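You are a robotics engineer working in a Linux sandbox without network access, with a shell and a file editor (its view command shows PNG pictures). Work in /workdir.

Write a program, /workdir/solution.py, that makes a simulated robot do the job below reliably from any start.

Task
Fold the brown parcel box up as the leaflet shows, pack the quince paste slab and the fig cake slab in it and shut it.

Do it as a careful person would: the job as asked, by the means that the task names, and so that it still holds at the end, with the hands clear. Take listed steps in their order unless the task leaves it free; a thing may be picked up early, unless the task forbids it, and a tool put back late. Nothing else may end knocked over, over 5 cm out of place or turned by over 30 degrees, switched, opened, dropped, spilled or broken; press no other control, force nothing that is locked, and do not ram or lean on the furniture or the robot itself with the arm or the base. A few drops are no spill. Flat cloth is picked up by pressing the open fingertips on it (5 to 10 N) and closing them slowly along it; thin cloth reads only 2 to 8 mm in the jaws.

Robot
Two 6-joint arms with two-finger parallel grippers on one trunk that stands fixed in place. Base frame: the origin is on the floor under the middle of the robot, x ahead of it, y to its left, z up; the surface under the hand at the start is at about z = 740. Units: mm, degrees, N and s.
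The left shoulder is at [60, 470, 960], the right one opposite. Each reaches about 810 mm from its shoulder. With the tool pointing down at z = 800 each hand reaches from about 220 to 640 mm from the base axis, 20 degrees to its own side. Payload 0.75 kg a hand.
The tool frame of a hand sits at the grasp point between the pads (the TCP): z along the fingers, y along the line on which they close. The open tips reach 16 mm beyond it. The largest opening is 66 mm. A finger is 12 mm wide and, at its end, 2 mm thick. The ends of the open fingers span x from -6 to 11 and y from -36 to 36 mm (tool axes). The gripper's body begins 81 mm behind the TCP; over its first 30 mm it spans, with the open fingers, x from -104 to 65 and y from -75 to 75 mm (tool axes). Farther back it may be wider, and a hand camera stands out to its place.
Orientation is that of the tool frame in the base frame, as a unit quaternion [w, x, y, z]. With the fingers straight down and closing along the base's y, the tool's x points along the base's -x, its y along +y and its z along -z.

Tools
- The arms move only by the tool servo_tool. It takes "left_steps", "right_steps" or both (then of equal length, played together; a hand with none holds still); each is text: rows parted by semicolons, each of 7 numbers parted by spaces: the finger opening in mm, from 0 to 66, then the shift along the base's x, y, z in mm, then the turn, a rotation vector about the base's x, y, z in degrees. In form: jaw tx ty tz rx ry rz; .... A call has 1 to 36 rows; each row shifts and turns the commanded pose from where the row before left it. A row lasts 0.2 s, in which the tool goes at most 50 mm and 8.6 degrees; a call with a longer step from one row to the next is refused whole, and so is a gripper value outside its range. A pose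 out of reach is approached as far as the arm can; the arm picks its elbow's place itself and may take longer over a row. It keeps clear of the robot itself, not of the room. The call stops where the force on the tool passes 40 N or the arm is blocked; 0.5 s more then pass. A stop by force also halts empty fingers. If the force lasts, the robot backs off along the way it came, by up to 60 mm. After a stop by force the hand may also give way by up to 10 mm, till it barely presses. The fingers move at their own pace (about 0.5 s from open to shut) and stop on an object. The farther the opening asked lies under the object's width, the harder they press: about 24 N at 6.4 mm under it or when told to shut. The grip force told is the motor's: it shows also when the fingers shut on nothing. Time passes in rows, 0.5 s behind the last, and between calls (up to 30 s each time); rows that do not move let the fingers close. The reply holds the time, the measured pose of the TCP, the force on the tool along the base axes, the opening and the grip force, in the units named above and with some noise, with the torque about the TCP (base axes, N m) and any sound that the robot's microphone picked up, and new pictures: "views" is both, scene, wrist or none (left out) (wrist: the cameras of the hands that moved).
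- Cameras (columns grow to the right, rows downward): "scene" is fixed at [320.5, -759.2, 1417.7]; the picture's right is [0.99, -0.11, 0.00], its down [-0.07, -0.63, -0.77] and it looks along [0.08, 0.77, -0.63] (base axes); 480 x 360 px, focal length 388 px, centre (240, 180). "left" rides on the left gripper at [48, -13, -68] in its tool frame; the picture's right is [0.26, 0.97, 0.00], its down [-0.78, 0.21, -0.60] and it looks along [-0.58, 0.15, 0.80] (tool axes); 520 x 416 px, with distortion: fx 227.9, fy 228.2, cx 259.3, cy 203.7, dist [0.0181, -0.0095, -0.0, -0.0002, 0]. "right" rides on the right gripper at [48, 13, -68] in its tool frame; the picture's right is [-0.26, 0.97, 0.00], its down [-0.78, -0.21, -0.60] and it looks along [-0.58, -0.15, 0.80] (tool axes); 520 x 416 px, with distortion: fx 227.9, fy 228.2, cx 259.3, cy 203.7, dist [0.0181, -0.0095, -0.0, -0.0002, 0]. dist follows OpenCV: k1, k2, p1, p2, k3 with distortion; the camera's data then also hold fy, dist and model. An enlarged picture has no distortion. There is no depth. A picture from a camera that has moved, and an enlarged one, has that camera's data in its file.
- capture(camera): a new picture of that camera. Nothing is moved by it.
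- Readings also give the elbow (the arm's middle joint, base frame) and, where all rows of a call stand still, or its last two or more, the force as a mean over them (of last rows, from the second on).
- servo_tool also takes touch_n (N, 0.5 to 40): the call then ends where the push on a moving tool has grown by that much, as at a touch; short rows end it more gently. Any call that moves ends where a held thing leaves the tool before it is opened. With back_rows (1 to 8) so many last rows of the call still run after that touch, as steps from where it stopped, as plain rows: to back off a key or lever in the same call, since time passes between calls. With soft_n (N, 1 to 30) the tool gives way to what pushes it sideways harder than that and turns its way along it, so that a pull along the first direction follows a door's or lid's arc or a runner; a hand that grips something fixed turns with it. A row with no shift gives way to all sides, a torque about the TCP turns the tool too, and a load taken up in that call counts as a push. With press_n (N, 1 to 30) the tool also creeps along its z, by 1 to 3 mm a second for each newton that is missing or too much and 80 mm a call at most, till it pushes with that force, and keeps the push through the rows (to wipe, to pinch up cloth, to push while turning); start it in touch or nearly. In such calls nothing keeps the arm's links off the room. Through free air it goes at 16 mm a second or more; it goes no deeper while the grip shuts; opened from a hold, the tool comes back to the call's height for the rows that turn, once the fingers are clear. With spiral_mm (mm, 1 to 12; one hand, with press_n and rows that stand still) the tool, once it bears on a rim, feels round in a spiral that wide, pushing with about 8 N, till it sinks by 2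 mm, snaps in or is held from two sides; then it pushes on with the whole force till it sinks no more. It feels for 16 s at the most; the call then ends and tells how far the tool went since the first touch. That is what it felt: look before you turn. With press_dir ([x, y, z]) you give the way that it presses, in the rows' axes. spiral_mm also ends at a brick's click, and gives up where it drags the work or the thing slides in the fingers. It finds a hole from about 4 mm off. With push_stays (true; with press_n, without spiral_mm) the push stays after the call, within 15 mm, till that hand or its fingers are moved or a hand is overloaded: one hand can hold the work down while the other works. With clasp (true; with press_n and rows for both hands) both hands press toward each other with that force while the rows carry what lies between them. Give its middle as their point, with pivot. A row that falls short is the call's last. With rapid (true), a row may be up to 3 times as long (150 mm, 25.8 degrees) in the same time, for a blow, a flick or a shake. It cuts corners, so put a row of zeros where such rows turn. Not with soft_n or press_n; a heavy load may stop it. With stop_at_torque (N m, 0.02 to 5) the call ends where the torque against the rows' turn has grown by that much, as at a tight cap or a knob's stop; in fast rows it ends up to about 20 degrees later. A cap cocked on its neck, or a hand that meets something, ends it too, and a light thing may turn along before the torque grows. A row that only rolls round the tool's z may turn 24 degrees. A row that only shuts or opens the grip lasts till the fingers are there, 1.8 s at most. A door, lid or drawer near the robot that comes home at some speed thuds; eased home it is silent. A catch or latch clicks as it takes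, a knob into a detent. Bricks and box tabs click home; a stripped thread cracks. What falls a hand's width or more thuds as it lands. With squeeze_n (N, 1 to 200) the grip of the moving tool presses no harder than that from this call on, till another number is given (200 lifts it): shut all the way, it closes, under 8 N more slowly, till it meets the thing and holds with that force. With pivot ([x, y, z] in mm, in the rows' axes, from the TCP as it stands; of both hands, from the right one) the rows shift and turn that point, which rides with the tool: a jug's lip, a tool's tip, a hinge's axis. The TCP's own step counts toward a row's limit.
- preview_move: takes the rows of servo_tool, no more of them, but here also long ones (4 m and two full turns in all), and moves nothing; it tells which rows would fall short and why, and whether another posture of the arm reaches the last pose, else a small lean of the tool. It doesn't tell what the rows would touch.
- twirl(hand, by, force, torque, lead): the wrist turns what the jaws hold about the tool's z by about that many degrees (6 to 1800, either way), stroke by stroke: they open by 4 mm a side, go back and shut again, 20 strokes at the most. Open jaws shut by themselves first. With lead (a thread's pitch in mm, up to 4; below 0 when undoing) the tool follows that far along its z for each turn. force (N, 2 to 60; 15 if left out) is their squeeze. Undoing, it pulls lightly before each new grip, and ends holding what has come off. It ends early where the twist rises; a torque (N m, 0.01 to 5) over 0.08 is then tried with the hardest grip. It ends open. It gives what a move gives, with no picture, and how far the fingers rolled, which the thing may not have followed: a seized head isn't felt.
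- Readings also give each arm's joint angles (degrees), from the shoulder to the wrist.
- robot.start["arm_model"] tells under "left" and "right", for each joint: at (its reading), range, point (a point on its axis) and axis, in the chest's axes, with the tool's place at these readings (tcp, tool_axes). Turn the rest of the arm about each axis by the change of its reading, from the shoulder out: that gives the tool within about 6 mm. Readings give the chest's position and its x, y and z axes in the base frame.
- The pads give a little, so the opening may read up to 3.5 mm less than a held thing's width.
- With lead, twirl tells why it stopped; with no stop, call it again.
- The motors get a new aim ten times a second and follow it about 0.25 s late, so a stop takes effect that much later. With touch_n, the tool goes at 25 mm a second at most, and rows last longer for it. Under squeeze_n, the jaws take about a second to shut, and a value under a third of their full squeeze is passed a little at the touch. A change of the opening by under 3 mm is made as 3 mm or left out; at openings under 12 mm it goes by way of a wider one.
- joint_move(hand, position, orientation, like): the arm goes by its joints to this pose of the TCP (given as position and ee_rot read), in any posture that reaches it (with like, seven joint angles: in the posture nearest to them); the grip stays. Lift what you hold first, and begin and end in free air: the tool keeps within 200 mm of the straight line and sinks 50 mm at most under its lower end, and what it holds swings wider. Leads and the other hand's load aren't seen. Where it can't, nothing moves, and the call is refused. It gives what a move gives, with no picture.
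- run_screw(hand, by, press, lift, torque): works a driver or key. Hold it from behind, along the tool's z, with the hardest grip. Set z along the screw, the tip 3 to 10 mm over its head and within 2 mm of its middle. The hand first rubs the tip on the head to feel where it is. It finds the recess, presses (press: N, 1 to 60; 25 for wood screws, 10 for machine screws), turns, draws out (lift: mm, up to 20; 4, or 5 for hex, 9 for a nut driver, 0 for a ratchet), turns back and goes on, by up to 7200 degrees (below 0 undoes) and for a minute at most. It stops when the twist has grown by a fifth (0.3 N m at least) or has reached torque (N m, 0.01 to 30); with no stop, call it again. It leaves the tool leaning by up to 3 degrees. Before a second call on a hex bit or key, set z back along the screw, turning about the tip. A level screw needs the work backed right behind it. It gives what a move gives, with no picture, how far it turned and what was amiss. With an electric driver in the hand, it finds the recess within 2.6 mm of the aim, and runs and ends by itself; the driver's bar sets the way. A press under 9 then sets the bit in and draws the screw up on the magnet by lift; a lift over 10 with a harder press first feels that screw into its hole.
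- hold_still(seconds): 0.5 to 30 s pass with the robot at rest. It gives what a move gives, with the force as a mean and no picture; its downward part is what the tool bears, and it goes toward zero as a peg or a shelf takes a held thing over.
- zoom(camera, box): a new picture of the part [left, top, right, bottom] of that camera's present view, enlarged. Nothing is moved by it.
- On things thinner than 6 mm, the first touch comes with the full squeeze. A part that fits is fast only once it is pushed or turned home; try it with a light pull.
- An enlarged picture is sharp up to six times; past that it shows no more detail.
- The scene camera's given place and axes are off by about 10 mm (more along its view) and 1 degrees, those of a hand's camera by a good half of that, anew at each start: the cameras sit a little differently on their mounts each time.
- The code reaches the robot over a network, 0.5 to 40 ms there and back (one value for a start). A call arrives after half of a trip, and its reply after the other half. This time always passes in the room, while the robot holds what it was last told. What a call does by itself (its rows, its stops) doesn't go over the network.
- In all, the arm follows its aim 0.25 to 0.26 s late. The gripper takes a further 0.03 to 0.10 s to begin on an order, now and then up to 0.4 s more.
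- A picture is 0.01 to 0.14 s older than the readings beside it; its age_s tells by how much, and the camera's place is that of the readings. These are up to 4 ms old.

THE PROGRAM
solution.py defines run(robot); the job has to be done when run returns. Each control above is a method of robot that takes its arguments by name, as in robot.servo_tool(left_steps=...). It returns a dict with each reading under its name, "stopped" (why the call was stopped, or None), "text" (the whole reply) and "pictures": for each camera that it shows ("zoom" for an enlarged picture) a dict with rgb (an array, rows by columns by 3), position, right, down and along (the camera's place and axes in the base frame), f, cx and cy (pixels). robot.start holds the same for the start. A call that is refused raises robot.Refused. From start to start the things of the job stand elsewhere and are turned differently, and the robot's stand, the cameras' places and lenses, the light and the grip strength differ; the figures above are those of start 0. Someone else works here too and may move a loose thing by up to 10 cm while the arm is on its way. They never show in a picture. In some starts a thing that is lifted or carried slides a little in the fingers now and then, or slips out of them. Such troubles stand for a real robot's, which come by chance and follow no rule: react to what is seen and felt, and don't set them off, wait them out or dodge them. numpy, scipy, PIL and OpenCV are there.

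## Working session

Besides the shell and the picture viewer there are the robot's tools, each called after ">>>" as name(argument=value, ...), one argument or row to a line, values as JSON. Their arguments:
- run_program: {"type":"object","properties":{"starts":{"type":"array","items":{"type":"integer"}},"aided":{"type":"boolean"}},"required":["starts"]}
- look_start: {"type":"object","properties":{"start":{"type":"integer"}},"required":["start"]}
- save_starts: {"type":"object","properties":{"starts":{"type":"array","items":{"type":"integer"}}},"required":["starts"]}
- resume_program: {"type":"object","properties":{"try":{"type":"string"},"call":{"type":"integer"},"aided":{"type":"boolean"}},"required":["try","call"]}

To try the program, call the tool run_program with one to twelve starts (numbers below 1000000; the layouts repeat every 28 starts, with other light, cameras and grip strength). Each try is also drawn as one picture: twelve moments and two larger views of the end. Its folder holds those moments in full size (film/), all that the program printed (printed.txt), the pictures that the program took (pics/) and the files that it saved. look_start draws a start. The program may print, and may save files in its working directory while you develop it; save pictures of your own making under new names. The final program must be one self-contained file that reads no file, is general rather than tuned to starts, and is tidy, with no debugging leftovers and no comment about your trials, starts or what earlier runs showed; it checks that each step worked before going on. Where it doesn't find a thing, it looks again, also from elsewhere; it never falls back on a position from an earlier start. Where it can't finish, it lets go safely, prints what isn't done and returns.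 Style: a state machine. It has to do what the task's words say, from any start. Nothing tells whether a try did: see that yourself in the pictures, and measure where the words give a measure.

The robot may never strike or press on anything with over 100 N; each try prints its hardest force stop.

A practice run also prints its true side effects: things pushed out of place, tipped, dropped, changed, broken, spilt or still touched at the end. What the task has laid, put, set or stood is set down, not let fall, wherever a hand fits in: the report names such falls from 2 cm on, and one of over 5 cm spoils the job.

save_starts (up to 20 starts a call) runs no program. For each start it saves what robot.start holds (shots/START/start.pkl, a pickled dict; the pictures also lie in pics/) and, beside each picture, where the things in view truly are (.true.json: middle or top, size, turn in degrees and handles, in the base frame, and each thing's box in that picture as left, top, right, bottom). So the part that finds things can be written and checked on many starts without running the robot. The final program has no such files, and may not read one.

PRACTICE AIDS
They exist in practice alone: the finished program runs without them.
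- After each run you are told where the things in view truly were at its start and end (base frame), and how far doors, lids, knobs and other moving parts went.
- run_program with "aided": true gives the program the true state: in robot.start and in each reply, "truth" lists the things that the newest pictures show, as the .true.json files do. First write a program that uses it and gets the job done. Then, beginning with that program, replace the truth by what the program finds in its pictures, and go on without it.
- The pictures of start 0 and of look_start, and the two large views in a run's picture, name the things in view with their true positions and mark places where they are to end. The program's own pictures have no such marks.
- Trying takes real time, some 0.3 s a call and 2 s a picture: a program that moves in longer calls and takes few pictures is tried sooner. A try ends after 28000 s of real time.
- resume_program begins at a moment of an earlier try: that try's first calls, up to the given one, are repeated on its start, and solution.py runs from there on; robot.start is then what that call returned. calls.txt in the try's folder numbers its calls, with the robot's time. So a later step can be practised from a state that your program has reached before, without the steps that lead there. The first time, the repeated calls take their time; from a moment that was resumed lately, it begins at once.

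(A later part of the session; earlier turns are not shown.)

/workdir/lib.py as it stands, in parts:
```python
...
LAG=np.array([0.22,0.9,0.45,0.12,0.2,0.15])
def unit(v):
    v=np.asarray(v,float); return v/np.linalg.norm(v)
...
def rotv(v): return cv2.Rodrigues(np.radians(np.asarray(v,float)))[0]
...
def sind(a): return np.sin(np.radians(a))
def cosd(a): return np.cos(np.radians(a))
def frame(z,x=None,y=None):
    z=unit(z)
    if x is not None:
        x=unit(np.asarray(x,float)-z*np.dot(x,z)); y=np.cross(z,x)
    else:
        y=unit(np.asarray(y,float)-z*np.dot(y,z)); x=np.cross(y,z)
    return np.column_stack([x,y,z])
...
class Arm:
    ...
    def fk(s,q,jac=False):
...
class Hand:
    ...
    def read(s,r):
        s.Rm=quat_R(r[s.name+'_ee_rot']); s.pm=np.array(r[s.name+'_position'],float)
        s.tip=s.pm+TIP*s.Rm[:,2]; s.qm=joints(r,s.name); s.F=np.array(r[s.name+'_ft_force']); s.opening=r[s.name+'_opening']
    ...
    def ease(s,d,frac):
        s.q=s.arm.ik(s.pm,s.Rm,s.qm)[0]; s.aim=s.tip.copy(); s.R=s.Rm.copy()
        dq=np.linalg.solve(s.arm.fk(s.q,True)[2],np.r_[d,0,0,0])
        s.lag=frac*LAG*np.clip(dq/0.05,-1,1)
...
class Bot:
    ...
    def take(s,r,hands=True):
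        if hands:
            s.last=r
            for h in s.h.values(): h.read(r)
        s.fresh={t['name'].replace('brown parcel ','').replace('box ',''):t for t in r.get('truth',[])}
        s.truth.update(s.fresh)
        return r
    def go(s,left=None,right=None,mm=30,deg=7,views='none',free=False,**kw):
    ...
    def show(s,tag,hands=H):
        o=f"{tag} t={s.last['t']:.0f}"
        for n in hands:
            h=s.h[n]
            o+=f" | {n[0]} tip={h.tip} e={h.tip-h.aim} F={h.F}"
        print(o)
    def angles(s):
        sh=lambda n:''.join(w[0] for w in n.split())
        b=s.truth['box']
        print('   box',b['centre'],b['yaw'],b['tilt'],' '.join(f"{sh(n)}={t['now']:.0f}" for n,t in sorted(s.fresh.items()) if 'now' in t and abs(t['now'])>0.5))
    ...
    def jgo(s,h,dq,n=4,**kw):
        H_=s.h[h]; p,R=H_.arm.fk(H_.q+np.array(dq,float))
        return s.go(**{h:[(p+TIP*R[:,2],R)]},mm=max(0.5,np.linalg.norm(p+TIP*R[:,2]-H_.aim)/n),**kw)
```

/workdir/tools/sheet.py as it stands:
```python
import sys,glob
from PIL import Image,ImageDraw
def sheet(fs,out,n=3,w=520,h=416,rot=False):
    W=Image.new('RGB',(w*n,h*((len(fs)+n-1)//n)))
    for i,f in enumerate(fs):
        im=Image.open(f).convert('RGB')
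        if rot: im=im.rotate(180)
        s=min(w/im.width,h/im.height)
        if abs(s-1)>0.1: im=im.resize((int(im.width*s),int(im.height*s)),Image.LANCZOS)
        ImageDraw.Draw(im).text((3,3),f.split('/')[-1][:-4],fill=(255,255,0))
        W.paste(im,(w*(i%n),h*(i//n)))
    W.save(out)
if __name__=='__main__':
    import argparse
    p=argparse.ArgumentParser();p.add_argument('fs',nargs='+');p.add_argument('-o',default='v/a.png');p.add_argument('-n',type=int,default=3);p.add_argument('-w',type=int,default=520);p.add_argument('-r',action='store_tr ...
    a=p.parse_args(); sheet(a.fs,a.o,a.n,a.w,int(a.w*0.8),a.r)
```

View /workdir/v/a.png

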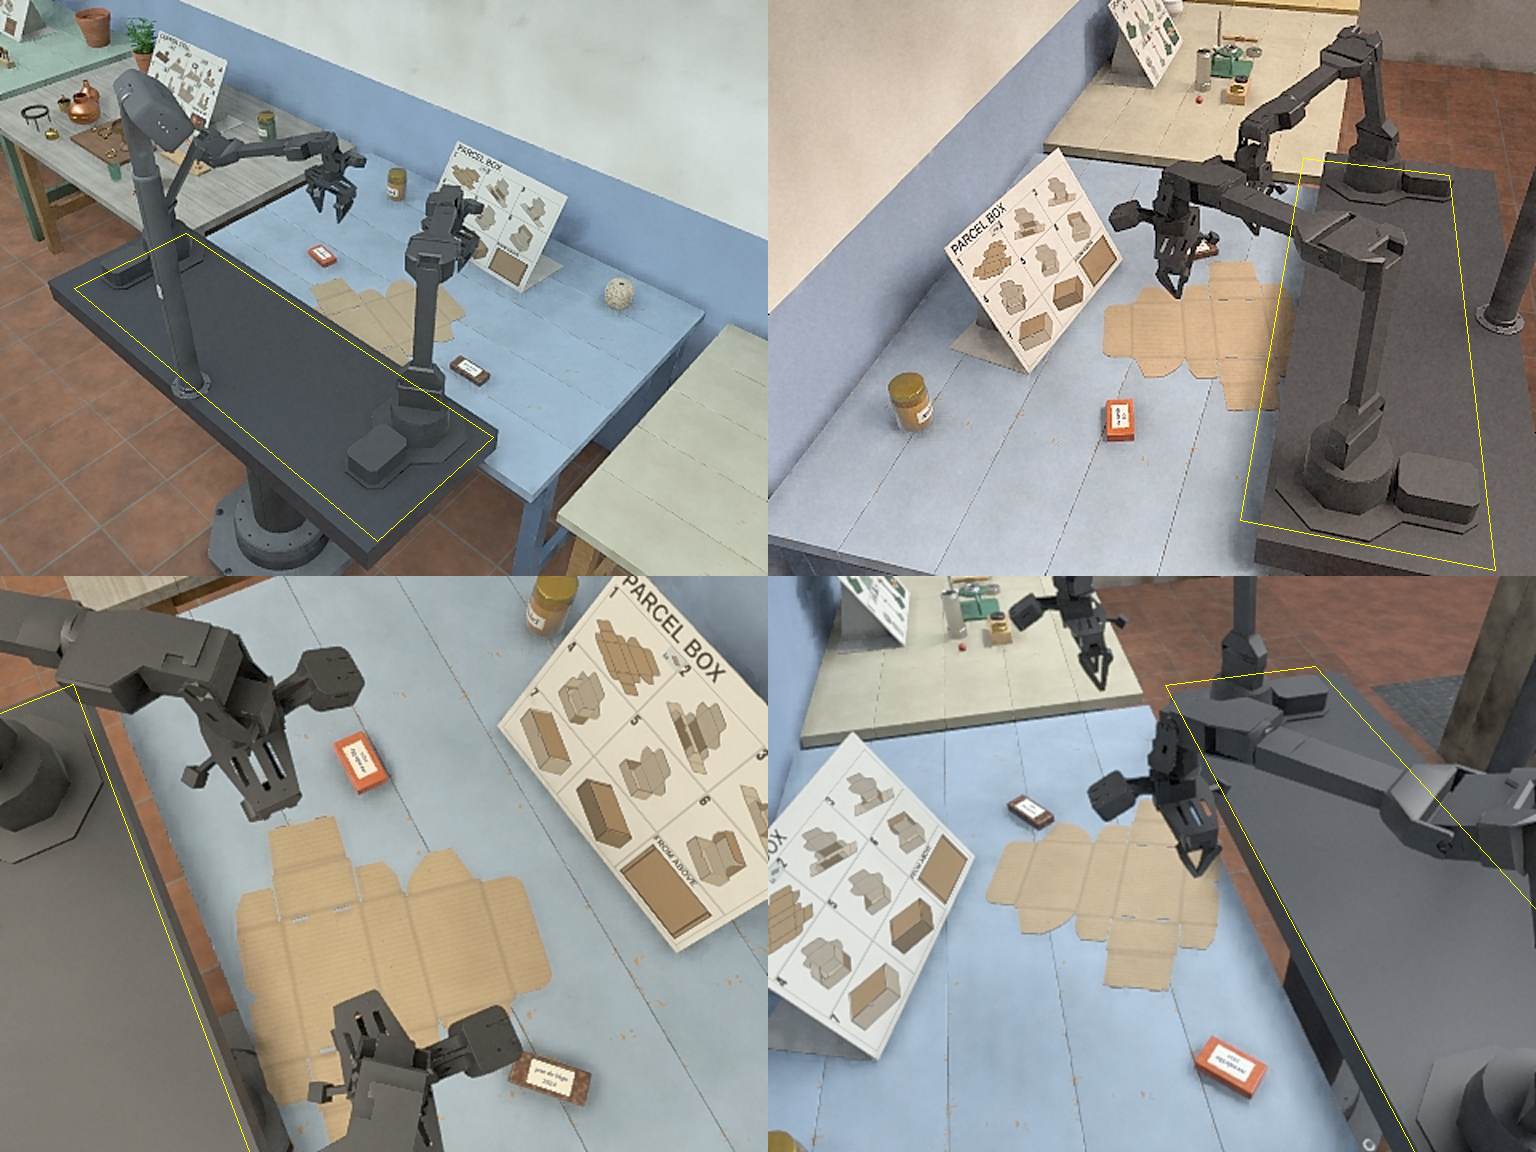

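```bash
cd /workdir; cat > exp.py <<'E'
def run(robot):
    b=Bot(robot); b.scene=robot.start['pictures']['scene']
    t=b.truth['box']; C=np.array([*t['centre'][:2],740.]); B=rotv([0,0,t['yaw']+90])
    W=lambda u,v,z: C+B@[u,v,z]
    def look(tag):
        b.take(robot.capture(camera='right'),False); print(tag,end=' '); b.angles()
    def scoop(h,P,n,R,hinge_r,up):
        Hd=b.h[h]; sg=np.sign(R[:,1]@n); off=33*sg*R[:,1]
        tang=unit(np.cross([0,0,1],P-Hd.arm.pt[0])); tang*=np.sign(tang@n); k=tang@n
        S=P-tang*8/k+off
        b.go(**{h:[(S+[0,0,70],R,66),(S+[0,0,25],)]},free=True)
        b.go(**{h:[(S+[0,0,12],R)]},free=True)
        b.go(**{h:[(S+[0,0,-0.5],R)]},mm=8); b.show('down',[h])
        Hd.ease([0,0,1],0.5); b.go(**{h:[(None,)]})
        J=Hd.arm.fk(Hd.q,True)[2][:3,0]
        b.jgo(h,[15/(J@n),0,0,0,0,0],6); b.show('in',[h])
        p=Hd.tip+5*n; R=Hd.R
        b.go(**{h:[(p+n*hinge_r*(1-cosd(a))+[0,0,hinge_r*sind(a)],R) for a in np.arange(5,up+1,5)]},mm=3); b.show('up',[h]); look('up')
    RL=B@frame([0,-sind(20),-cosd(20)],x=[-1,0,0]); RR=B@frame([0,sind(20),-cosd(20)],x=[-1,0,0])
    b.go(left=[(W(0,70,120),RL,0),(W(-20,70,25),)],free=True)
    b.go(left=[(W(-20,70,15),RL)],free=True)
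    b.go(left=[(W(-20,70,-2),RL)],mm=8)
    scoop('right',W(85,-145,0),B@[0,1,0],RR,50,60)
    RR=B@frame([0,sind(35),-cosd(35)],x=[-1,0,0])
    b.go(right=[(W(85,-150,60),RR),(W(85,-160,60),RR,0),(W(85,-160,12),RR,0)],free=True); look('rel')
    for a in (70,90,110,130,150):
        arc=[(W(85,-95-30*cosd(x)-3*sind(x),1.5+30*sind(x)-3*cosd(x)),RR) for x in range(20,a+1,10)]
        b.go(right=arc,mm=5); look(a)
        b.go(right=arc[::-1]+[(W(85,-150,12),RR)],mm=8); look('rel')
    b.take(robot.hold_still(seconds=25)); look('later')
E
cat lib.py exp.py > solution.py
```

```text
(no output)
```

>>> run_program(
  starts=[0],
  aided=true,
)

```text
start 0: the program ran to its end; ended at 89 s after 34 calls; force stops 0; side effects: sweet box is still touched; picture: runs/012_start0/film.png
truly, at the start (base frame, mm): brown parcel box middle [331.0, 38.0, 741.0], turned -89.0 degrees; quince paste slab middle [463.0, 295.0, 750.0], turned -106.0 degrees; brown parcel box inside top [335.0, 38.0, 743.0], turned -89.0 degrees; fig cake slab middle [377.0, -335.0, 750.0], turned -114.0 degrees; brown parcel box left back ear middle [416.0, 160.0, 741.0], turned to 0.0 degrees (shut 90.0, open 0.0); brown parcel box right wall top middle [334.0, -129.0, 741.0], turned to 0.0 degrees (shut 90.0, open 0.0); brown parcel box right inner wall middle [335.0, -164.0, 741.0], turned to 0.0 degrees (shut 90.0, open 0.0); brown parcel box left wall top middle [327.0, 205.0, 741.0], turned to 0.0 degrees (shut 90.0, open 0.0); brown parcel box left inner wall middle [326.0, 240.0, 741.0], turned to 0.0 degrees (shut 90.0, open 0.0); brown parcel box right outer wall middle [334.0, -93.0, 741.0], turned to -0.0 degrees (shut 90.0, open 0.0); brown parcel box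 left outer wall middle [328.0, 169.0, 741.0], turned to -0.0 degrees (shut 90.0, open 0.0); brown parcel box right front ear middle [246.0, -84.0, 741.0], turned to -0.0 degrees (shut 90.0, open 0.0); brown parcel box left lid wing middle [505.0, 153.0, 741.0], turned to 0.0 degrees (shut 90.0, open 0.0); brown parcel box right back ear middle [421.0, -80.0, 741.0], turned to 0.0 degrees (shut 90.0, open 0.0); brown parcel box left front ear middle [241.0, 156.0, 741.0], turned to -0.0 degrees (shut 90.0, open 0.0); brown parcel box back wall middle [420.0, 40.0, 741.0], turned to -0.0 degrees (shut 90.0, open 0.0)
truly, at the end (base frame, mm): brown parcel box middle [334.0, 37.0, 741.0], turned -88.0 degrees; quince paste slab middle [463.0, 295.0, 750.0], turned -106.0 degrees; brown parcel box inside top [338.0, 37.0, 743.0], turned -88.0 degrees; fig cake slab middle [377.0, -335.0, 750.0], turned -114.0 degrees; brown parcel box right back ear middle [426.0, -80.0, 742.0], turned to 0.4 degrees (shut 90.0, open 0.0); brown parcel box left outer wall middle [329.0, 168.0, 741.0], turned to 0.0 degrees (shut 90.0, open 0.0); brown parcel box right wall top middle [340.0, -130.0, 742.0], turned to 0.0 degrees (shut 90.0, open 0.0); brown parcel box right outer wall middle [339.0, -94.0, 742.0], turned to -0.0 degrees (shut 90.0, open 0.0); brown parcel box right inner wall middle [342.0, -165.0, 742.0], turned to -0.0 degrees (shut 90.0, open 0.0); brown parcel box front wall middle [245.0, 33.0, 742.0], turned to 0.0 degrees (shut 90.0, open 0.0); brown parcel box left wall top middle [327.0, 204.0, 742.0], turned to -0.0 degrees (shut 90.0, open 0.0); brown parcel box right lid wing middle [515.0, -67.0, 742.0], turned to 0.0 degrees (shut 90.0, open 0.0); brown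 parcel box left back ear middle [417.0, 160.0, 742.0], turned to 0.0 degrees (shut 90.0, open 0.0); brown parcel box back wall middle [423.0, 40.0, 741.0], turned to -0.0 degrees (shut 90.0, open 0.0); brown parcel box left inner wall middle [326.0, 239.0, 742.0], turned to -0.0 degrees (shut 90.0, open 0.0); brown parcel box right front ear middle [251.0, -87.0, 742.0], turned to 0.0 degrees (shut 90.0, open 0.0)
truly, parts that move: brown parcel box left back ear turns from 90 (shut) to 0 (open) degrees: 0 at the start, 0 to 0 on the way, 0 at the end; brown parcel box right wall top turns from 90 (shut) to 0 (open) degrees: 0 at the start, 0 to 0 on the way, 0 at the end; brown parcel box right inner wall turns from 90 (shut) to 0 (open) degrees: 0 at the start, 0 to 0 on the way, -0 at the end; brown parcel box left wall top turns from 90 (shut) to 0 (open) degrees: 0 at the start, 0 to 0 on the way, -0 at the end; brown parcel box left inner wall turns from 90 (shut) to 0 (open) degrees: 0 at the start, 0 to 0 on the way, -0 at the end; brown parcel box right outer wall turns from 90 (shut) to 0 (open) degrees: -0 at the start, -0 to -0 on the way, -0 at the end; brown parcel box left outer wall turns from 90 (shut) to 0 (open) degrees: -0 at the start, -0 to -0 on the way, 0 at the end; brown parcel box right front ear turns from 90 (shut) to 0 (open) degrees: -0 at the start, -0 to -0 on the way, 0 at the end
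OFF left [-5.1  6.3 -0.3]
OFF right [-2.6 -5.2 -4.7]
down t=9 | r tip=[425.7 -83.  751.7] e=[-0.2 -0.6  0.9] F=[ 0.5  0.8 11.5]
in t=11 | r tip=[419.2 -77.2 752.2] e=[ 9.3 -8.7  0.5] F=[ 3.7 -5.7  1. ]
up t=17 | r tip=[417.9 -47.9 788.7] e=[-0.8 -0.7 -6.8] F=[-4.7 -4.5 -0.1]
up    box [334.0, 37.0, 741.0] -88.0 0 
rel    box [334.0, 37.0, 741.0] -88.0 0 
70    box [334.0, 37.0, 741.0] -88.0 0 
rel    box [334.0, 37.0, 741.0] -88.0 0 
90    box [334.0, 37.0, 741.0] -88.0 0 
rel    box [334.0, 37.0, 741.0] -88.0 0 
110    box [334.0, 37.0, 741.0] -88.0 0 
rel    box [334.0, 37.0, 741.0] -88.0 0 
130    box [334.0, 37.0, 741.0] -88.0 0 
rel    box [334.0, 37.0, 741.0] -88.0 0 
150    box [334.0, 37.0, 741.0] -88.0 0 
rel    box [334.0, 37.0, 741.0] -88.0 0 
later    box [334.0, 37.0, 741.0] -88.0 0
```

```bash
cd /workdir; ls runs/012_start0/pics/*.png | head -5; python3 tools/sheet.py -n 3 $(ls runs/012_start0/pics/*_right.png | sed -n '2p;3p') runs/012_start0/film/02*.png
```

```text
runs/012_start0/pics/000_left.png
runs/012_start0/pics/000_right.png
runs/012_start0/pics/000_scene.png
runs/012_start0/pics/012_right.png
runs/012_start0/pics/014_right.png
```

View /workdir/v/a.png

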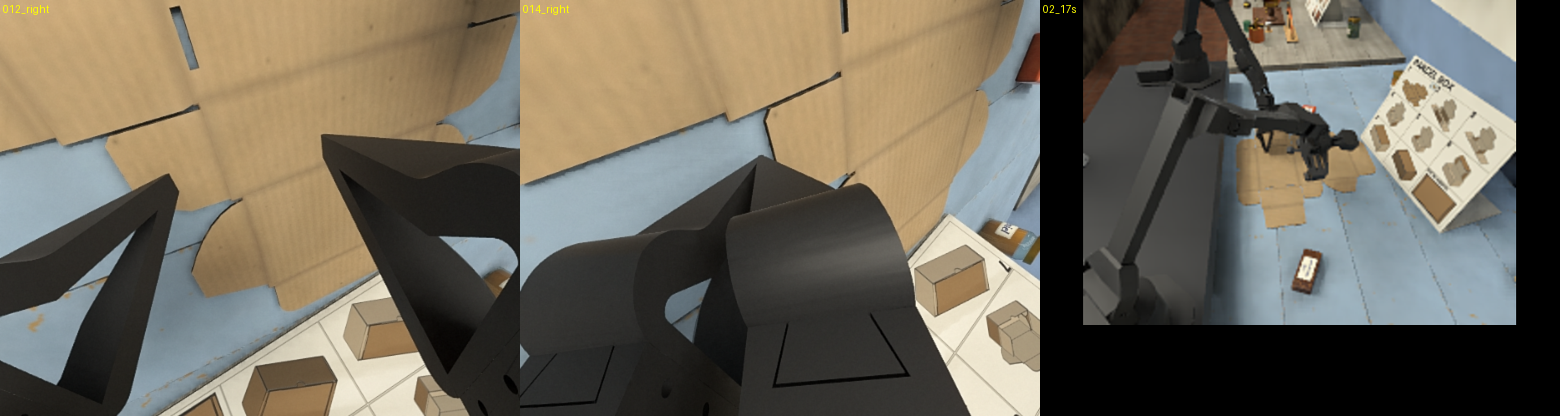

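```bash
cd /workdir; python3 - <<'E'
s=open('exp.py').read()
s=s.replace("W(-20,70","W(85,70").replace("    RR=B@frame([0,sind(35)","    if b.truth['right back ear']['now']<5: return\n    RR=B@frame([0,sind(35)")
open('exp.py','w').write(s)
E
cat lib.py exp.py > solution.py
```

```text
(no output)
```

>>> run_program(
  starts=[0],
  aided=true,
)

```text
start 0: the program ran to its end; ended at 89 s after 34 calls; force stops 0; side effects: sweet box back is still touched; picture: runs/013_start0/film.png
truly, at the start (base frame, mm): brown parcel box middle [331.0, 38.0, 741.0], turned -89.0 degrees; quince paste slab middle [463.0, 295.0, 750.0], turned -106.0 degrees; brown parcel box inside top [335.0, 38.0, 743.0], turned -89.0 degrees; fig cake slab middle [377.0, -335.0, 750.0], turned -114.0 degrees; brown parcel box left back ear middle [416.0, 160.0, 741.0], turned to 0.0 degrees (shut 90.0, open 0.0); brown parcel box right wall top middle [334.0, -129.0, 741.0], turned to 0.0 degrees (shut 90.0, open 0.0); brown parcel box right inner wall middle [335.0, -164.0, 741.0], turned to 0.0 degrees (shut 90.0, open 0.0); brown parcel box left wall top middle [327.0, 205.0, 741.0], turned to 0.0 degrees (shut 90.0, open 0.0); brown parcel box left inner wall middle [326.0, 240.0, 741.0], turned to 0.0 degrees (shut 90.0, open 0.0); brown parcel box right outer wall middle [334.0, -93.0, 741.0], turned to -0.0 degrees (shut 90.0, open 0.0); brown parcel box left outer wall middle [328.0, 169.0, 741.0], turned to -0.0 degrees (shut 90.0, open 0.0); brown parcel box right front ear middle [246.0, -84.0, 741.0], turned to -0.0 degrees (shut 90.0, open 0.0); brown parcel box left lid wing middle [505.0, 153.0, 741.0], turned to 0.0 degrees (shut 90.0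, open 0.0); brown parcel box right back ear middle [421.0, -80.0, 741.0], turned to 0.0 degrees (shut 90.0, open 0.0); brown parcel box left front ear middle [241.0, 156.0, 741.0], turned to -0.0 degrees (shut 90.0, open 0.0); brown parcel box back wall middle [420.0, 40.0, 741.0], turned to -0.0 degrees (shut 90.0, open 0.0)
truly, at the end (base frame, mm): brown parcel box middle [343.0, 36.0, 742.0], turned -83.0 degrees; quince paste slab middle [463.0, 295.0, 750.0], turned -106.0 degrees; brown parcel box inside top [347.0, 36.0, 743.0], turned -83.0 degrees; fig cake slab middle [377.0, -335.0, 750.0], turned -114.0 degrees; brown parcel box left back ear middle [417.0, 165.0, 742.0], turned to 0.0 degrees (shut 90.0, open 0.0); brown parcel box right wall top middle [362.0, -130.0, 742.0], turned to 0.0 degrees (shut 90.0, open 0.0); brown parcel box right outer wall middle [358.0, -94.0, 742.0], turned to -0.0 degrees (shut 90.0, open 0.0); brown parcel box back wall middle [432.0, 46.0, 741.0], turned to -0.0 degrees (shut 90.0, open 0.0); brown parcel box right back ear middle [442.0, -56.0, 766.0], turned to 73.2 degrees (shut 90.0, open 0.0); brown parcel box right inner wall middle [367.0, -165.0, 742.0], turned to -0.0 degrees (shut 90.0, open 0.0); brown parcel box left lid wing middle [506.0, 166.0, 742.0], turned to 0.0 degrees (shut 90.0, open 0.0); brown parcel box left outer wall middle [329.0, 166.0, 742.0], turned to 0.0 degrees (shut 90.0, open 0.0); brown parcel box lid middle [519.0, 56.0, 742.0], turned to 0.1 degrees (shut 90.0, open 0.0); brown parcel box left wall top middle [324.0, 201.0, 742.0], turned to -0.0 degrees (shut 90.0, open 0.0); brown parcel box right lid wing middle [532.0, -55.0, 742.0], turned to 0.1 degrees (shut 90.0,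 open 0.0); brown parcel box right front ear middle [270.0, -94.0, 742.0], turned to 0.0 degrees (shut 90.0, open 0.0)
truly, parts that move: brown parcel box left back ear turns from 90 (shut) to 0 (open) degrees: 0 at the start, 0 to 0 on the way, 0 at the end; brown parcel box right wall top turns from 90 (shut) to 0 (open) degrees: 0 at the start, 0 to 0 on the way, 0 at the end; brown parcel box right inner wall turns from 90 (shut) to 0 (open) degrees: 0 at the start, 0 to 0 on the way, -0 at the end; brown parcel box left wall top turns from 90 (shut) to 0 (open) degrees: 0 at the start, 0 to 0 on the way, -0 at the end; brown parcel box left inner wall turns from 90 (shut) to 0 (open) degrees: 0 at the start, 0 to 0 on the way, -0 at the end; brown parcel box right outer wall turns from 90 (shut) to 0 (open) degrees: -0 at the start, -0 to -0 on the way, -0 at the end; brown parcel box left outer wall turns from 90 (shut) to 0 (open) degrees: -0 at the start, -0 to -0 on the way, 0 at the end; brown parcel box right front ear turns from 90 (shut) to 0 (open) degrees: -0 at the start, -0 to -0 on the way, 0 at the end
OFF left [-5.3  5.7 -3.1]
OFF right [-2.8 -4.9 -4.9]
down t=9 | r tip=[425.1 -83.4 751.6] e=[-0.9 -1.1  0.8] F=[1.1 0.6 7.4]
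in t=12 | r tip=[418.9 -79.2 751.5] e=[  9.7 -10.2  -0. ] F=[ 7.4 -3.7  3.3]
up t=17 | r tip=[424.9 -61.6 788.9] e=[  6.5 -12.4  -6. ] F=[ -7.1 -15.2   8.4]
up    box [336.0, 33.0, 742.0] -87.0 0 rbe=46
rel    box [336.0, 33.0, 742.0] -87.0 0 rbe=19
70    box [343.0, 38.0, 742.0] -84.0 0 rbe=69
rel    box [343.0, 37.0, 742.0] -84.0 0 rbe=33
90    box [344.0, 37.0, 742.0] -83.0 0 rbe=78
rel    box [344.0, 37.0, 742.0] -83.0 0 rbe=38
110    box [344.0, 36.0, 742.0] -83.0 0 rbe=100
rel    box [344.0, 36.0, 742.0] -83.0 0 rbe=50
130    box [344.0, 36.0, 742.0] -83.0 0 rbe=124
rel    box [344.0, 36.0, 742.0] -83.0 0 rbe=63
150    box [344.0, 36.0, 742.0] -83.0 0 rbe=142
rel    box [344.0, 36.0, 742.0] -83.0 0 rbe=73
later    box [343.0, 36.0, 742.0] -83.0 0 rbe=73
```

```bash
cd /workdir
cat > exp.py <<'E'
def run(robot):
    b=Bot(robot)
    b.go(left=[([330,400,1020],)],right=[([330,-400,1020],)],free=True,views='scene')
    for x in range(4):
        for y in range(4):
            robot.zoom(camera='scene',box=[135+55*x,135+52*y,215+55*x,195+52*y])
E
cat lib.py exp.py > solution.py
```

```text
(no output)
```

>>> run_program(
  starts=[20],
)

```text
start 20: the program ran to its end; ended at 3 s after 17 calls; force stops 0; side effects: none; picture: runs/014_start20/film.png
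truly, at the start (base frame, mm): brown parcel box middle [338.0, 68.0, 741.0], turned -102.0 degrees; quince paste slab middle [504.0, 344.0, 750.0], turned 91.0 degrees; brown parcel box inside top [342.0, 67.0, 743.0], turned -102.0 degrees; fig cake slab middle [535.0, -172.0, 750.0], turned -44.0 degrees; brown parcel box right wall top middle [304.0, -96.0, 741.0], turned to 0.0 degrees (shut 90.0, open 0.0); brown parcel box right outer wall middle [311.0, -61.0, 741.0], turned to -0.0 degrees (shut 90.0, open 0.0); brown parcel box right inner wall middle [297.0, -130.0, 741.0], turned to 0.0 degrees (shut 90.0, open 0.0); brown parcel box right back ear middle [399.0, -68.0, 741.0], turned to 0.0 degrees (shut 90.0, open 0.0); brown parcel box right front ear middle [227.0, -32.0, 741.0], turned to -0.0 degrees (shut 90.0, open 0.0); brown parcel box right lid wing middle [488.0, -77.0, 741.0], turned to 0.0 degrees (shut 90.0, open 0.0); brown parcel box back wall middle [425.0, 50.0, 741.0], turned to -0.0 degrees (shut 90.0, open 0.0); brown parcel box front wall middle [251.0, 86.0, 741.0], turned to 0.0 degrees (shut 90.0, open 0.0); brown parcel box left wall top middle [372.0, 231.0, 741.0], turned to 0.0 degrees (shut 90.0, open 0.0); brown parcel box left outer wall middle [364.0, 196.0, 741.0], turned to -0.0 degrees (shut 90.0, open 0.0); brown parcel box left inner wall middle [379.0, 266.0, 741.0], turned to 0.0 degrees (shut 90.0, open 0.0); brown parcel box lid middle [510.0, 32.0, 741.0], turned to -0.0 degrees (shut 90.0, open 0.0)
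truly, at the end (base frame, mm): brown parcel box middle [338.0, 68.0, 741.0], turned -102.0 degrees; quince paste slab middle [504.0, 344.0, 750.0], turned 91.0 degrees; brown parcel box inside top [342.0, 67.0, 743.0], turned -102.0 degrees; fig cake slab middle [535.0, -172.0, 750.0], turned -44.0 degrees; brown parcel box left inner wall middle [379.0, 266.0, 741.0], turned to 0.0 degrees (shut 90.0, open 0.0); brown parcel box left wall top middle [372.0, 231.0, 741.0], turned to 0.0 degrees (shut 90.0, open 0.0); brown parcel box left front ear middle [276.0, 203.0, 741.0], turned to -0.0 degrees (shut 90.0, open 0.0); brown parcel box left outer wall middle [364.0, 196.0, 741.0], turned to -0.0 degrees (shut 90.0, open 0.0); brown parcel box left back ear middle [448.0, 167.0, 741.0], turned to 0.0 degrees (shut 90.0, open 0.0); brown parcel box right inner wall middle [297.0, -130.0, 741.0], turned to 0.0 degrees (shut 90.0, open 0.0); brown parcel box right wall top middle [304.0, -96.0, 741.0], turned to 0.0 degrees (shut 90.0, open 0.0); brown parcel box front wall middle [251.0, 86.0, 741.0], turned to 0.0 degrees (shut 90.0, open 0.0); brown parcel box left lid wing middle [533.0, 140.0, 741.0], turned to 0.0 degrees (shut 90.0, open 0.0)
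truly, parts that move: brown parcel box right wall top turns from 90 (shut) to 0 (open) degrees: 0 at the start, 0 to 0 on the way, 0 at the end; brown parcel box right outer wall turns from 90 (shut) to 0 (open) degrees: -0 at the start, -0 to -0 on the way, -0 at the end; brown parcel box right inner wall turns from 90 (shut) to 0 (open) degrees: 0 at the start, 0 to 0 on the way, 0 at the end; brown parcel box right back ear turns from 90 (shut) to 0 (open) degrees: 0 at the start, 0 to 0 on the way, 0 at the end; brown parcel box right front ear turns from 90 (shut) to 0 (open) degrees: -0 at the start, -0 to -0 on the way, -0 at the end; brown parcel box right lid wing turns from 90 (shut) to 0 (open) degrees: 0 at the start, 0 to 0 on the way, 0 at the end; brown parcel box back wall turns from 90 (shut) to 0 (open) degrees: -0 at the start, -0 to -0 on the way, -0 at the end; brown parcel box front wall turns from 90 (shut) to 0 (open) degrees: 0 at the start, 0 to 0 on the way, 0 at the end
OFF right [-0.8 -1.   4.9]
```

```bash
cd /workdir; ls; cat lib.py; cat exp.py; ls runs runs/014_start20 runs/014_start20/pics
```

```text
exp.py
kin.py
lib.py
lib0.py
pics
runs
shots
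solution.py
start0
tools
v
import numpy as np, pickle, json, cv2
from scipy.spatial.transform import Rotation as Rot
np.set_printoptions(precision=1,suppress=True,linewidth=200)
H=('left','right'); SIDE={'left':1,'right':-1}
TIP=16.0
LAG=np.array([0.22,0.9,0.45,0.12,0.2,0.15])
def unit(v):
    v=np.asarray(v,float); return v/np.linalg.norm(v)
def quat_R(q): return Rot.from_quat([q[1],q[2],q[3],q[0]]).as_matrix()
def rotv(v): return cv2.Rodrigues(np.radians(np.asarray(v,float)))[0]
def logR(R): return np.degrees(Rot.from_matrix(R).as_rotvec())
def sind(a): return np.sin(np.radians(a))
def cosd(a): return np.cos(np.radians(a))
def frame(z,x=None,y=None):
    z=unit(z)
    if x is not None:
        x=unit(np.asarray(x,float)-z*np.dot(x,z)); y=np.cross(z,x)
    else:
        y=unit(np.asarray(y,float)-z*np.dot(y,z)); x=np.cross(y,z)
    return np.column_stack([x,y,z])
def joints(r,h): return np.array(r[h+'_joint angles'])[[0,1,3,4,5,6]]
class Arm:
    def __init__(s,model,chest):
        k=[0,1,3,4,5,6]
        s.at=np.array(model['at'])[k]; s.rng=np.array(model['range'])[k]
        s.pt=np.array(model['point'])[k]+chest; s.ax=np.array([unit(model['axis'][i]) for i in k])
        s.tcp=np.array(model['tcp'])+chest
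        U,_,V=np.linalg.svd(np.array(model['tool_axes']).T); s.R0=U@V
    def fk(s,q,jac=False):
        R=np.eye(3); t=np.zeros(3); A=[];P=[]
        for i in range(6):
            A.append(R@s.ax[i]); P.append(R@s.pt[i]+t)
            Q=rotv(s.ax[i]*(q[i]-s.at[i])); t=R@(s.pt[i]-Q@s.pt[i])+t; R=R@Q
        p=R@s.tcp+t; R=R@s.R0
        if not jac: return p,R
        A=np.array(A)
        return p,R,np.hstack([np.cross(A,p-np.array(P))*np.pi/180,A]).T
    def ik(s,p,R,q):
        q=np.array(q,float); W=np.array([1,1,1,3,3,3.])
        for it in range(60):
            pp,RR,J=s.fk(q,True); e=np.r_[p-pp,logR(R@RR.T)]*W
            if np.linalg.norm(e)<0.02: break
            J=J*W[:,None]; d=np.linalg.solve(J.T@J+0.01*np.eye(6),J.T@e)
            q=np.clip(q+d*min(1,15/np.abs(d).max()),s.rng[:,0],s.rng[:,1])
        return q,np.linalg.norm(e)
class Hand:
    def __init__(s,name,r,model):
        s.name=name; s.arm=Arm(model,np.array([0,0,960.])); s.jaw=min(66,round(r[name+'_opening']))
        s.lag=np.zeros(6); s.read(r); s.sync()
    def read(s,r):
        s.Rm=quat_R(r[s.name+'_ee_rot']); s.pm=np.array(r[s.name+'_position'],float)
        s.tip=s.pm+TIP*s.Rm[:,2]; s.qm=joints(r,s.name); s.F=np.array(r[s.name+'_ft_force']); s.opening=r[s.name+'_opening']
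    def sync(s):
        s.q=s.arm.ik(s.pm,s.Rm,s.qm)[0]; s.aim=s.tip.copy(); s.R=s.Rm.copy(); s.cmd=s.arm.fk(s.q+s.lag)
    def path(s,way,mm,deg):
        p,R,j=s.aim,s.R,s.jaw; out=[]
        for w in way:
            q,Q,k=(list(w)+[None,None])[:3]
            q=p if q is None else np.asarray(q,float); Q=R if Q is None else Q; k=j if k is None else k
            rv=logR(Q@R.T); n=int(max(1,np.ceil(np.linalg.norm(q-p)/mm),np.ceil(np.linalg.norm(rv)/deg)))
            out+=[(p+(q-p)*i/n,rotv(rv*i/n)@R,k) for i in range(1,n+1)]
            p,R,j=q,Q,k
        return out
    def ease(s,d,frac):
        s.q=s.arm.ik(s.pm,s.Rm,s.qm)[0]; s.aim=s.tip.copy(); s.R=s.Rm.copy()
        dq=np.linalg.solve(s.arm.fk(s.q,True)[2],np.r_[d,0,0,0])
        s.lag=frac*LAG*np.clip(dq/0.05,-1,1)
    def rows(s,path):
        out=[]
        for tip,R,j in path:
            q,err=s.arm.ik(tip-TIP*R[:,2],R,s.q)
            if err>1: print('REACH',s.name,tip,round(err,1),q)
            elif np.abs(q-s.q).max()>20: print('SINGULAR',s.name,s.q,q)
            s.lag=np.clip(s.lag+(q-s.q)*LAG/0.08,-LAG,LAG)
            p,Q=s.arm.fk(q+s.lag)
            out.append([j,*(p-s.cmd[0]),*logR(Q@s.cmd[1].T)])
            s.q,s.cmd,s.aim,s.R,s.jaw=q,(p,Q),tip,R,j
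        return out
class Bot:
    def __init__(s,robot,model=None):
        s.r=robot; s.last=robot.start; s.truth={}; s.take(s.last,False)
        s.h={h:Hand(h,s.last,(model or robot.start['arm_model'])[h]) for h in H}; s.L,s.Rt=s.h['left'],s.h['right']
    def take(s,r,hands=True):
        if hands:
            s.last=r
            for h in s.h.values(): h.read(r)
        s.fresh={t['name'].replace('brown parcel ','').replace('box ',''):t for t in r.get('truth',[])}
        s.truth.update(s.fresh)
        return r
    def go(s,left=None,right=None,mm=30,deg=7,views='none',free=False,**kw):
        paths={h:s.h[h].path(w,mm,deg) for h,w in (('left',left),('right',right)) if w}
        n=max(len(r) for r in paths.values())
        for r in paths.values(): r+=[r[-1]]*(n-len(r))
        for i in range(0,n,36):
            a={h+'_steps':';'.join(' '.join('%.3f'%x for x in row) for row in s.h[h].rows(r[i:i+36])) for h,r in paths.items()}
            s.take(s.r.servo_tool(views=views if i+36>=n else 'none',**a,**kw))
            extra=[l for l in s.last['text'].split('chest axes')[1].split('\n')[1:] if not l.startswith('stops so far')]
            if extra: print('NOTE',extra)
            if s.last['stopped']:
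                for h in paths: s.h[h].lag*=0; s.h[h].sync()
                return False
        if free is True: free=list(paths)
        for h in free or []:
            e=s.h[h].tip-s.h[h].aim
            if np.linalg.norm(e)>5: print('OFF',h,e)
            s.h[h].sync()
        return True
    def show(s,tag,hands=H):
        o=f"{tag} t={s.last['t']:.0f}"
        for n in hands:
            h=s.h[n]
            o+=f" | {n[0]} tip={h.tip} e={h.tip-h.aim} F={h.F}"
        print(o)
    def angles(s):
        sh=lambda n:''.join(w[0] for w in n.split())
        b=s.truth['box']
        print('   box',b['centre'],b['yaw'],b['tilt'],' '.join(f"{sh(n)}={t['now']:.0f}" for n,t in sorted(s.fresh.items()) if 'now' in t and abs(t['now'])>0.5))
    def snap(s,c,w=200):
        cam=s.scene
        d=c-cam['position']; z=d@cam['along']; u=cam['cx']+cam['f']*(d@cam['right'])/z; v=cam['cy']+cam['f']*(d@cam['down'])/z
        k=w*cam['f']/z
        s.take(s.r.zoom(camera='scene',box=[int(max(0,u-k)),int(max(0,v-.75*k)),int(min(480,u+k)),int(min(360,v+.75*k))]),False)
    def jgo(s,h,dq,n=4,**kw):
        H_=s.h[h]; p,R=H_.arm.fk(H_.q+np.array(dq,float))
        return s.go(**{h:[(p+TIP*R[:,2],R)]},mm=max(0.5,np.linalg.norm(p+TIP*R[:,2]-H_.aim)/n),**kw)
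def run(robot):
    b=Bot(robot)
    b.go(left=[([330,400,1020],)],right=[([330,-400,1020],)],free=True,views='scene')
    for x in range(4):
        for y in range(4):
            robot.zoom(camera='scene',box=[135+55*x,135+52*y,215+55*x,195+52*y])
runs:
003_start0
004_start0
005_start0
006_start0
007_start0
008_start0
009_start0
010_start0
011_start0
012_start0
013_start0
014_start20

runs/014_start20:
calls.txt
film
film.png
pics
printed.txt
solution.py

runs/014_start20/pics:
000_left.json
000_left.png
000_right.json
000_right.png
000_scene.json
000_scene.png
001_scene.json
001_scene.png
002_zoom.json
002_zoom.png
003_zoom.json
003_zoom.png
004_zoom.json
004_zoom.png
005_zoom.json
005_zoom.png
006_zoom.json
006_zoom.png
007_zoom.json
007_zoom.png
008_zoom.json
008_zoom.png
009_zoom.json
009_zoom.png
010_zoom.json
010_zoom.png
011_zoom.json
011_zoom.png
012_zoom.json
012_zoom.png
013_zoom.json
013_zoom.png
014_zoom.json
014_zoom.png
015_zoom.json
015_zoom.png
016_zoom.json
016_zoom.png
017_zoom.json
017_zoom.png
```

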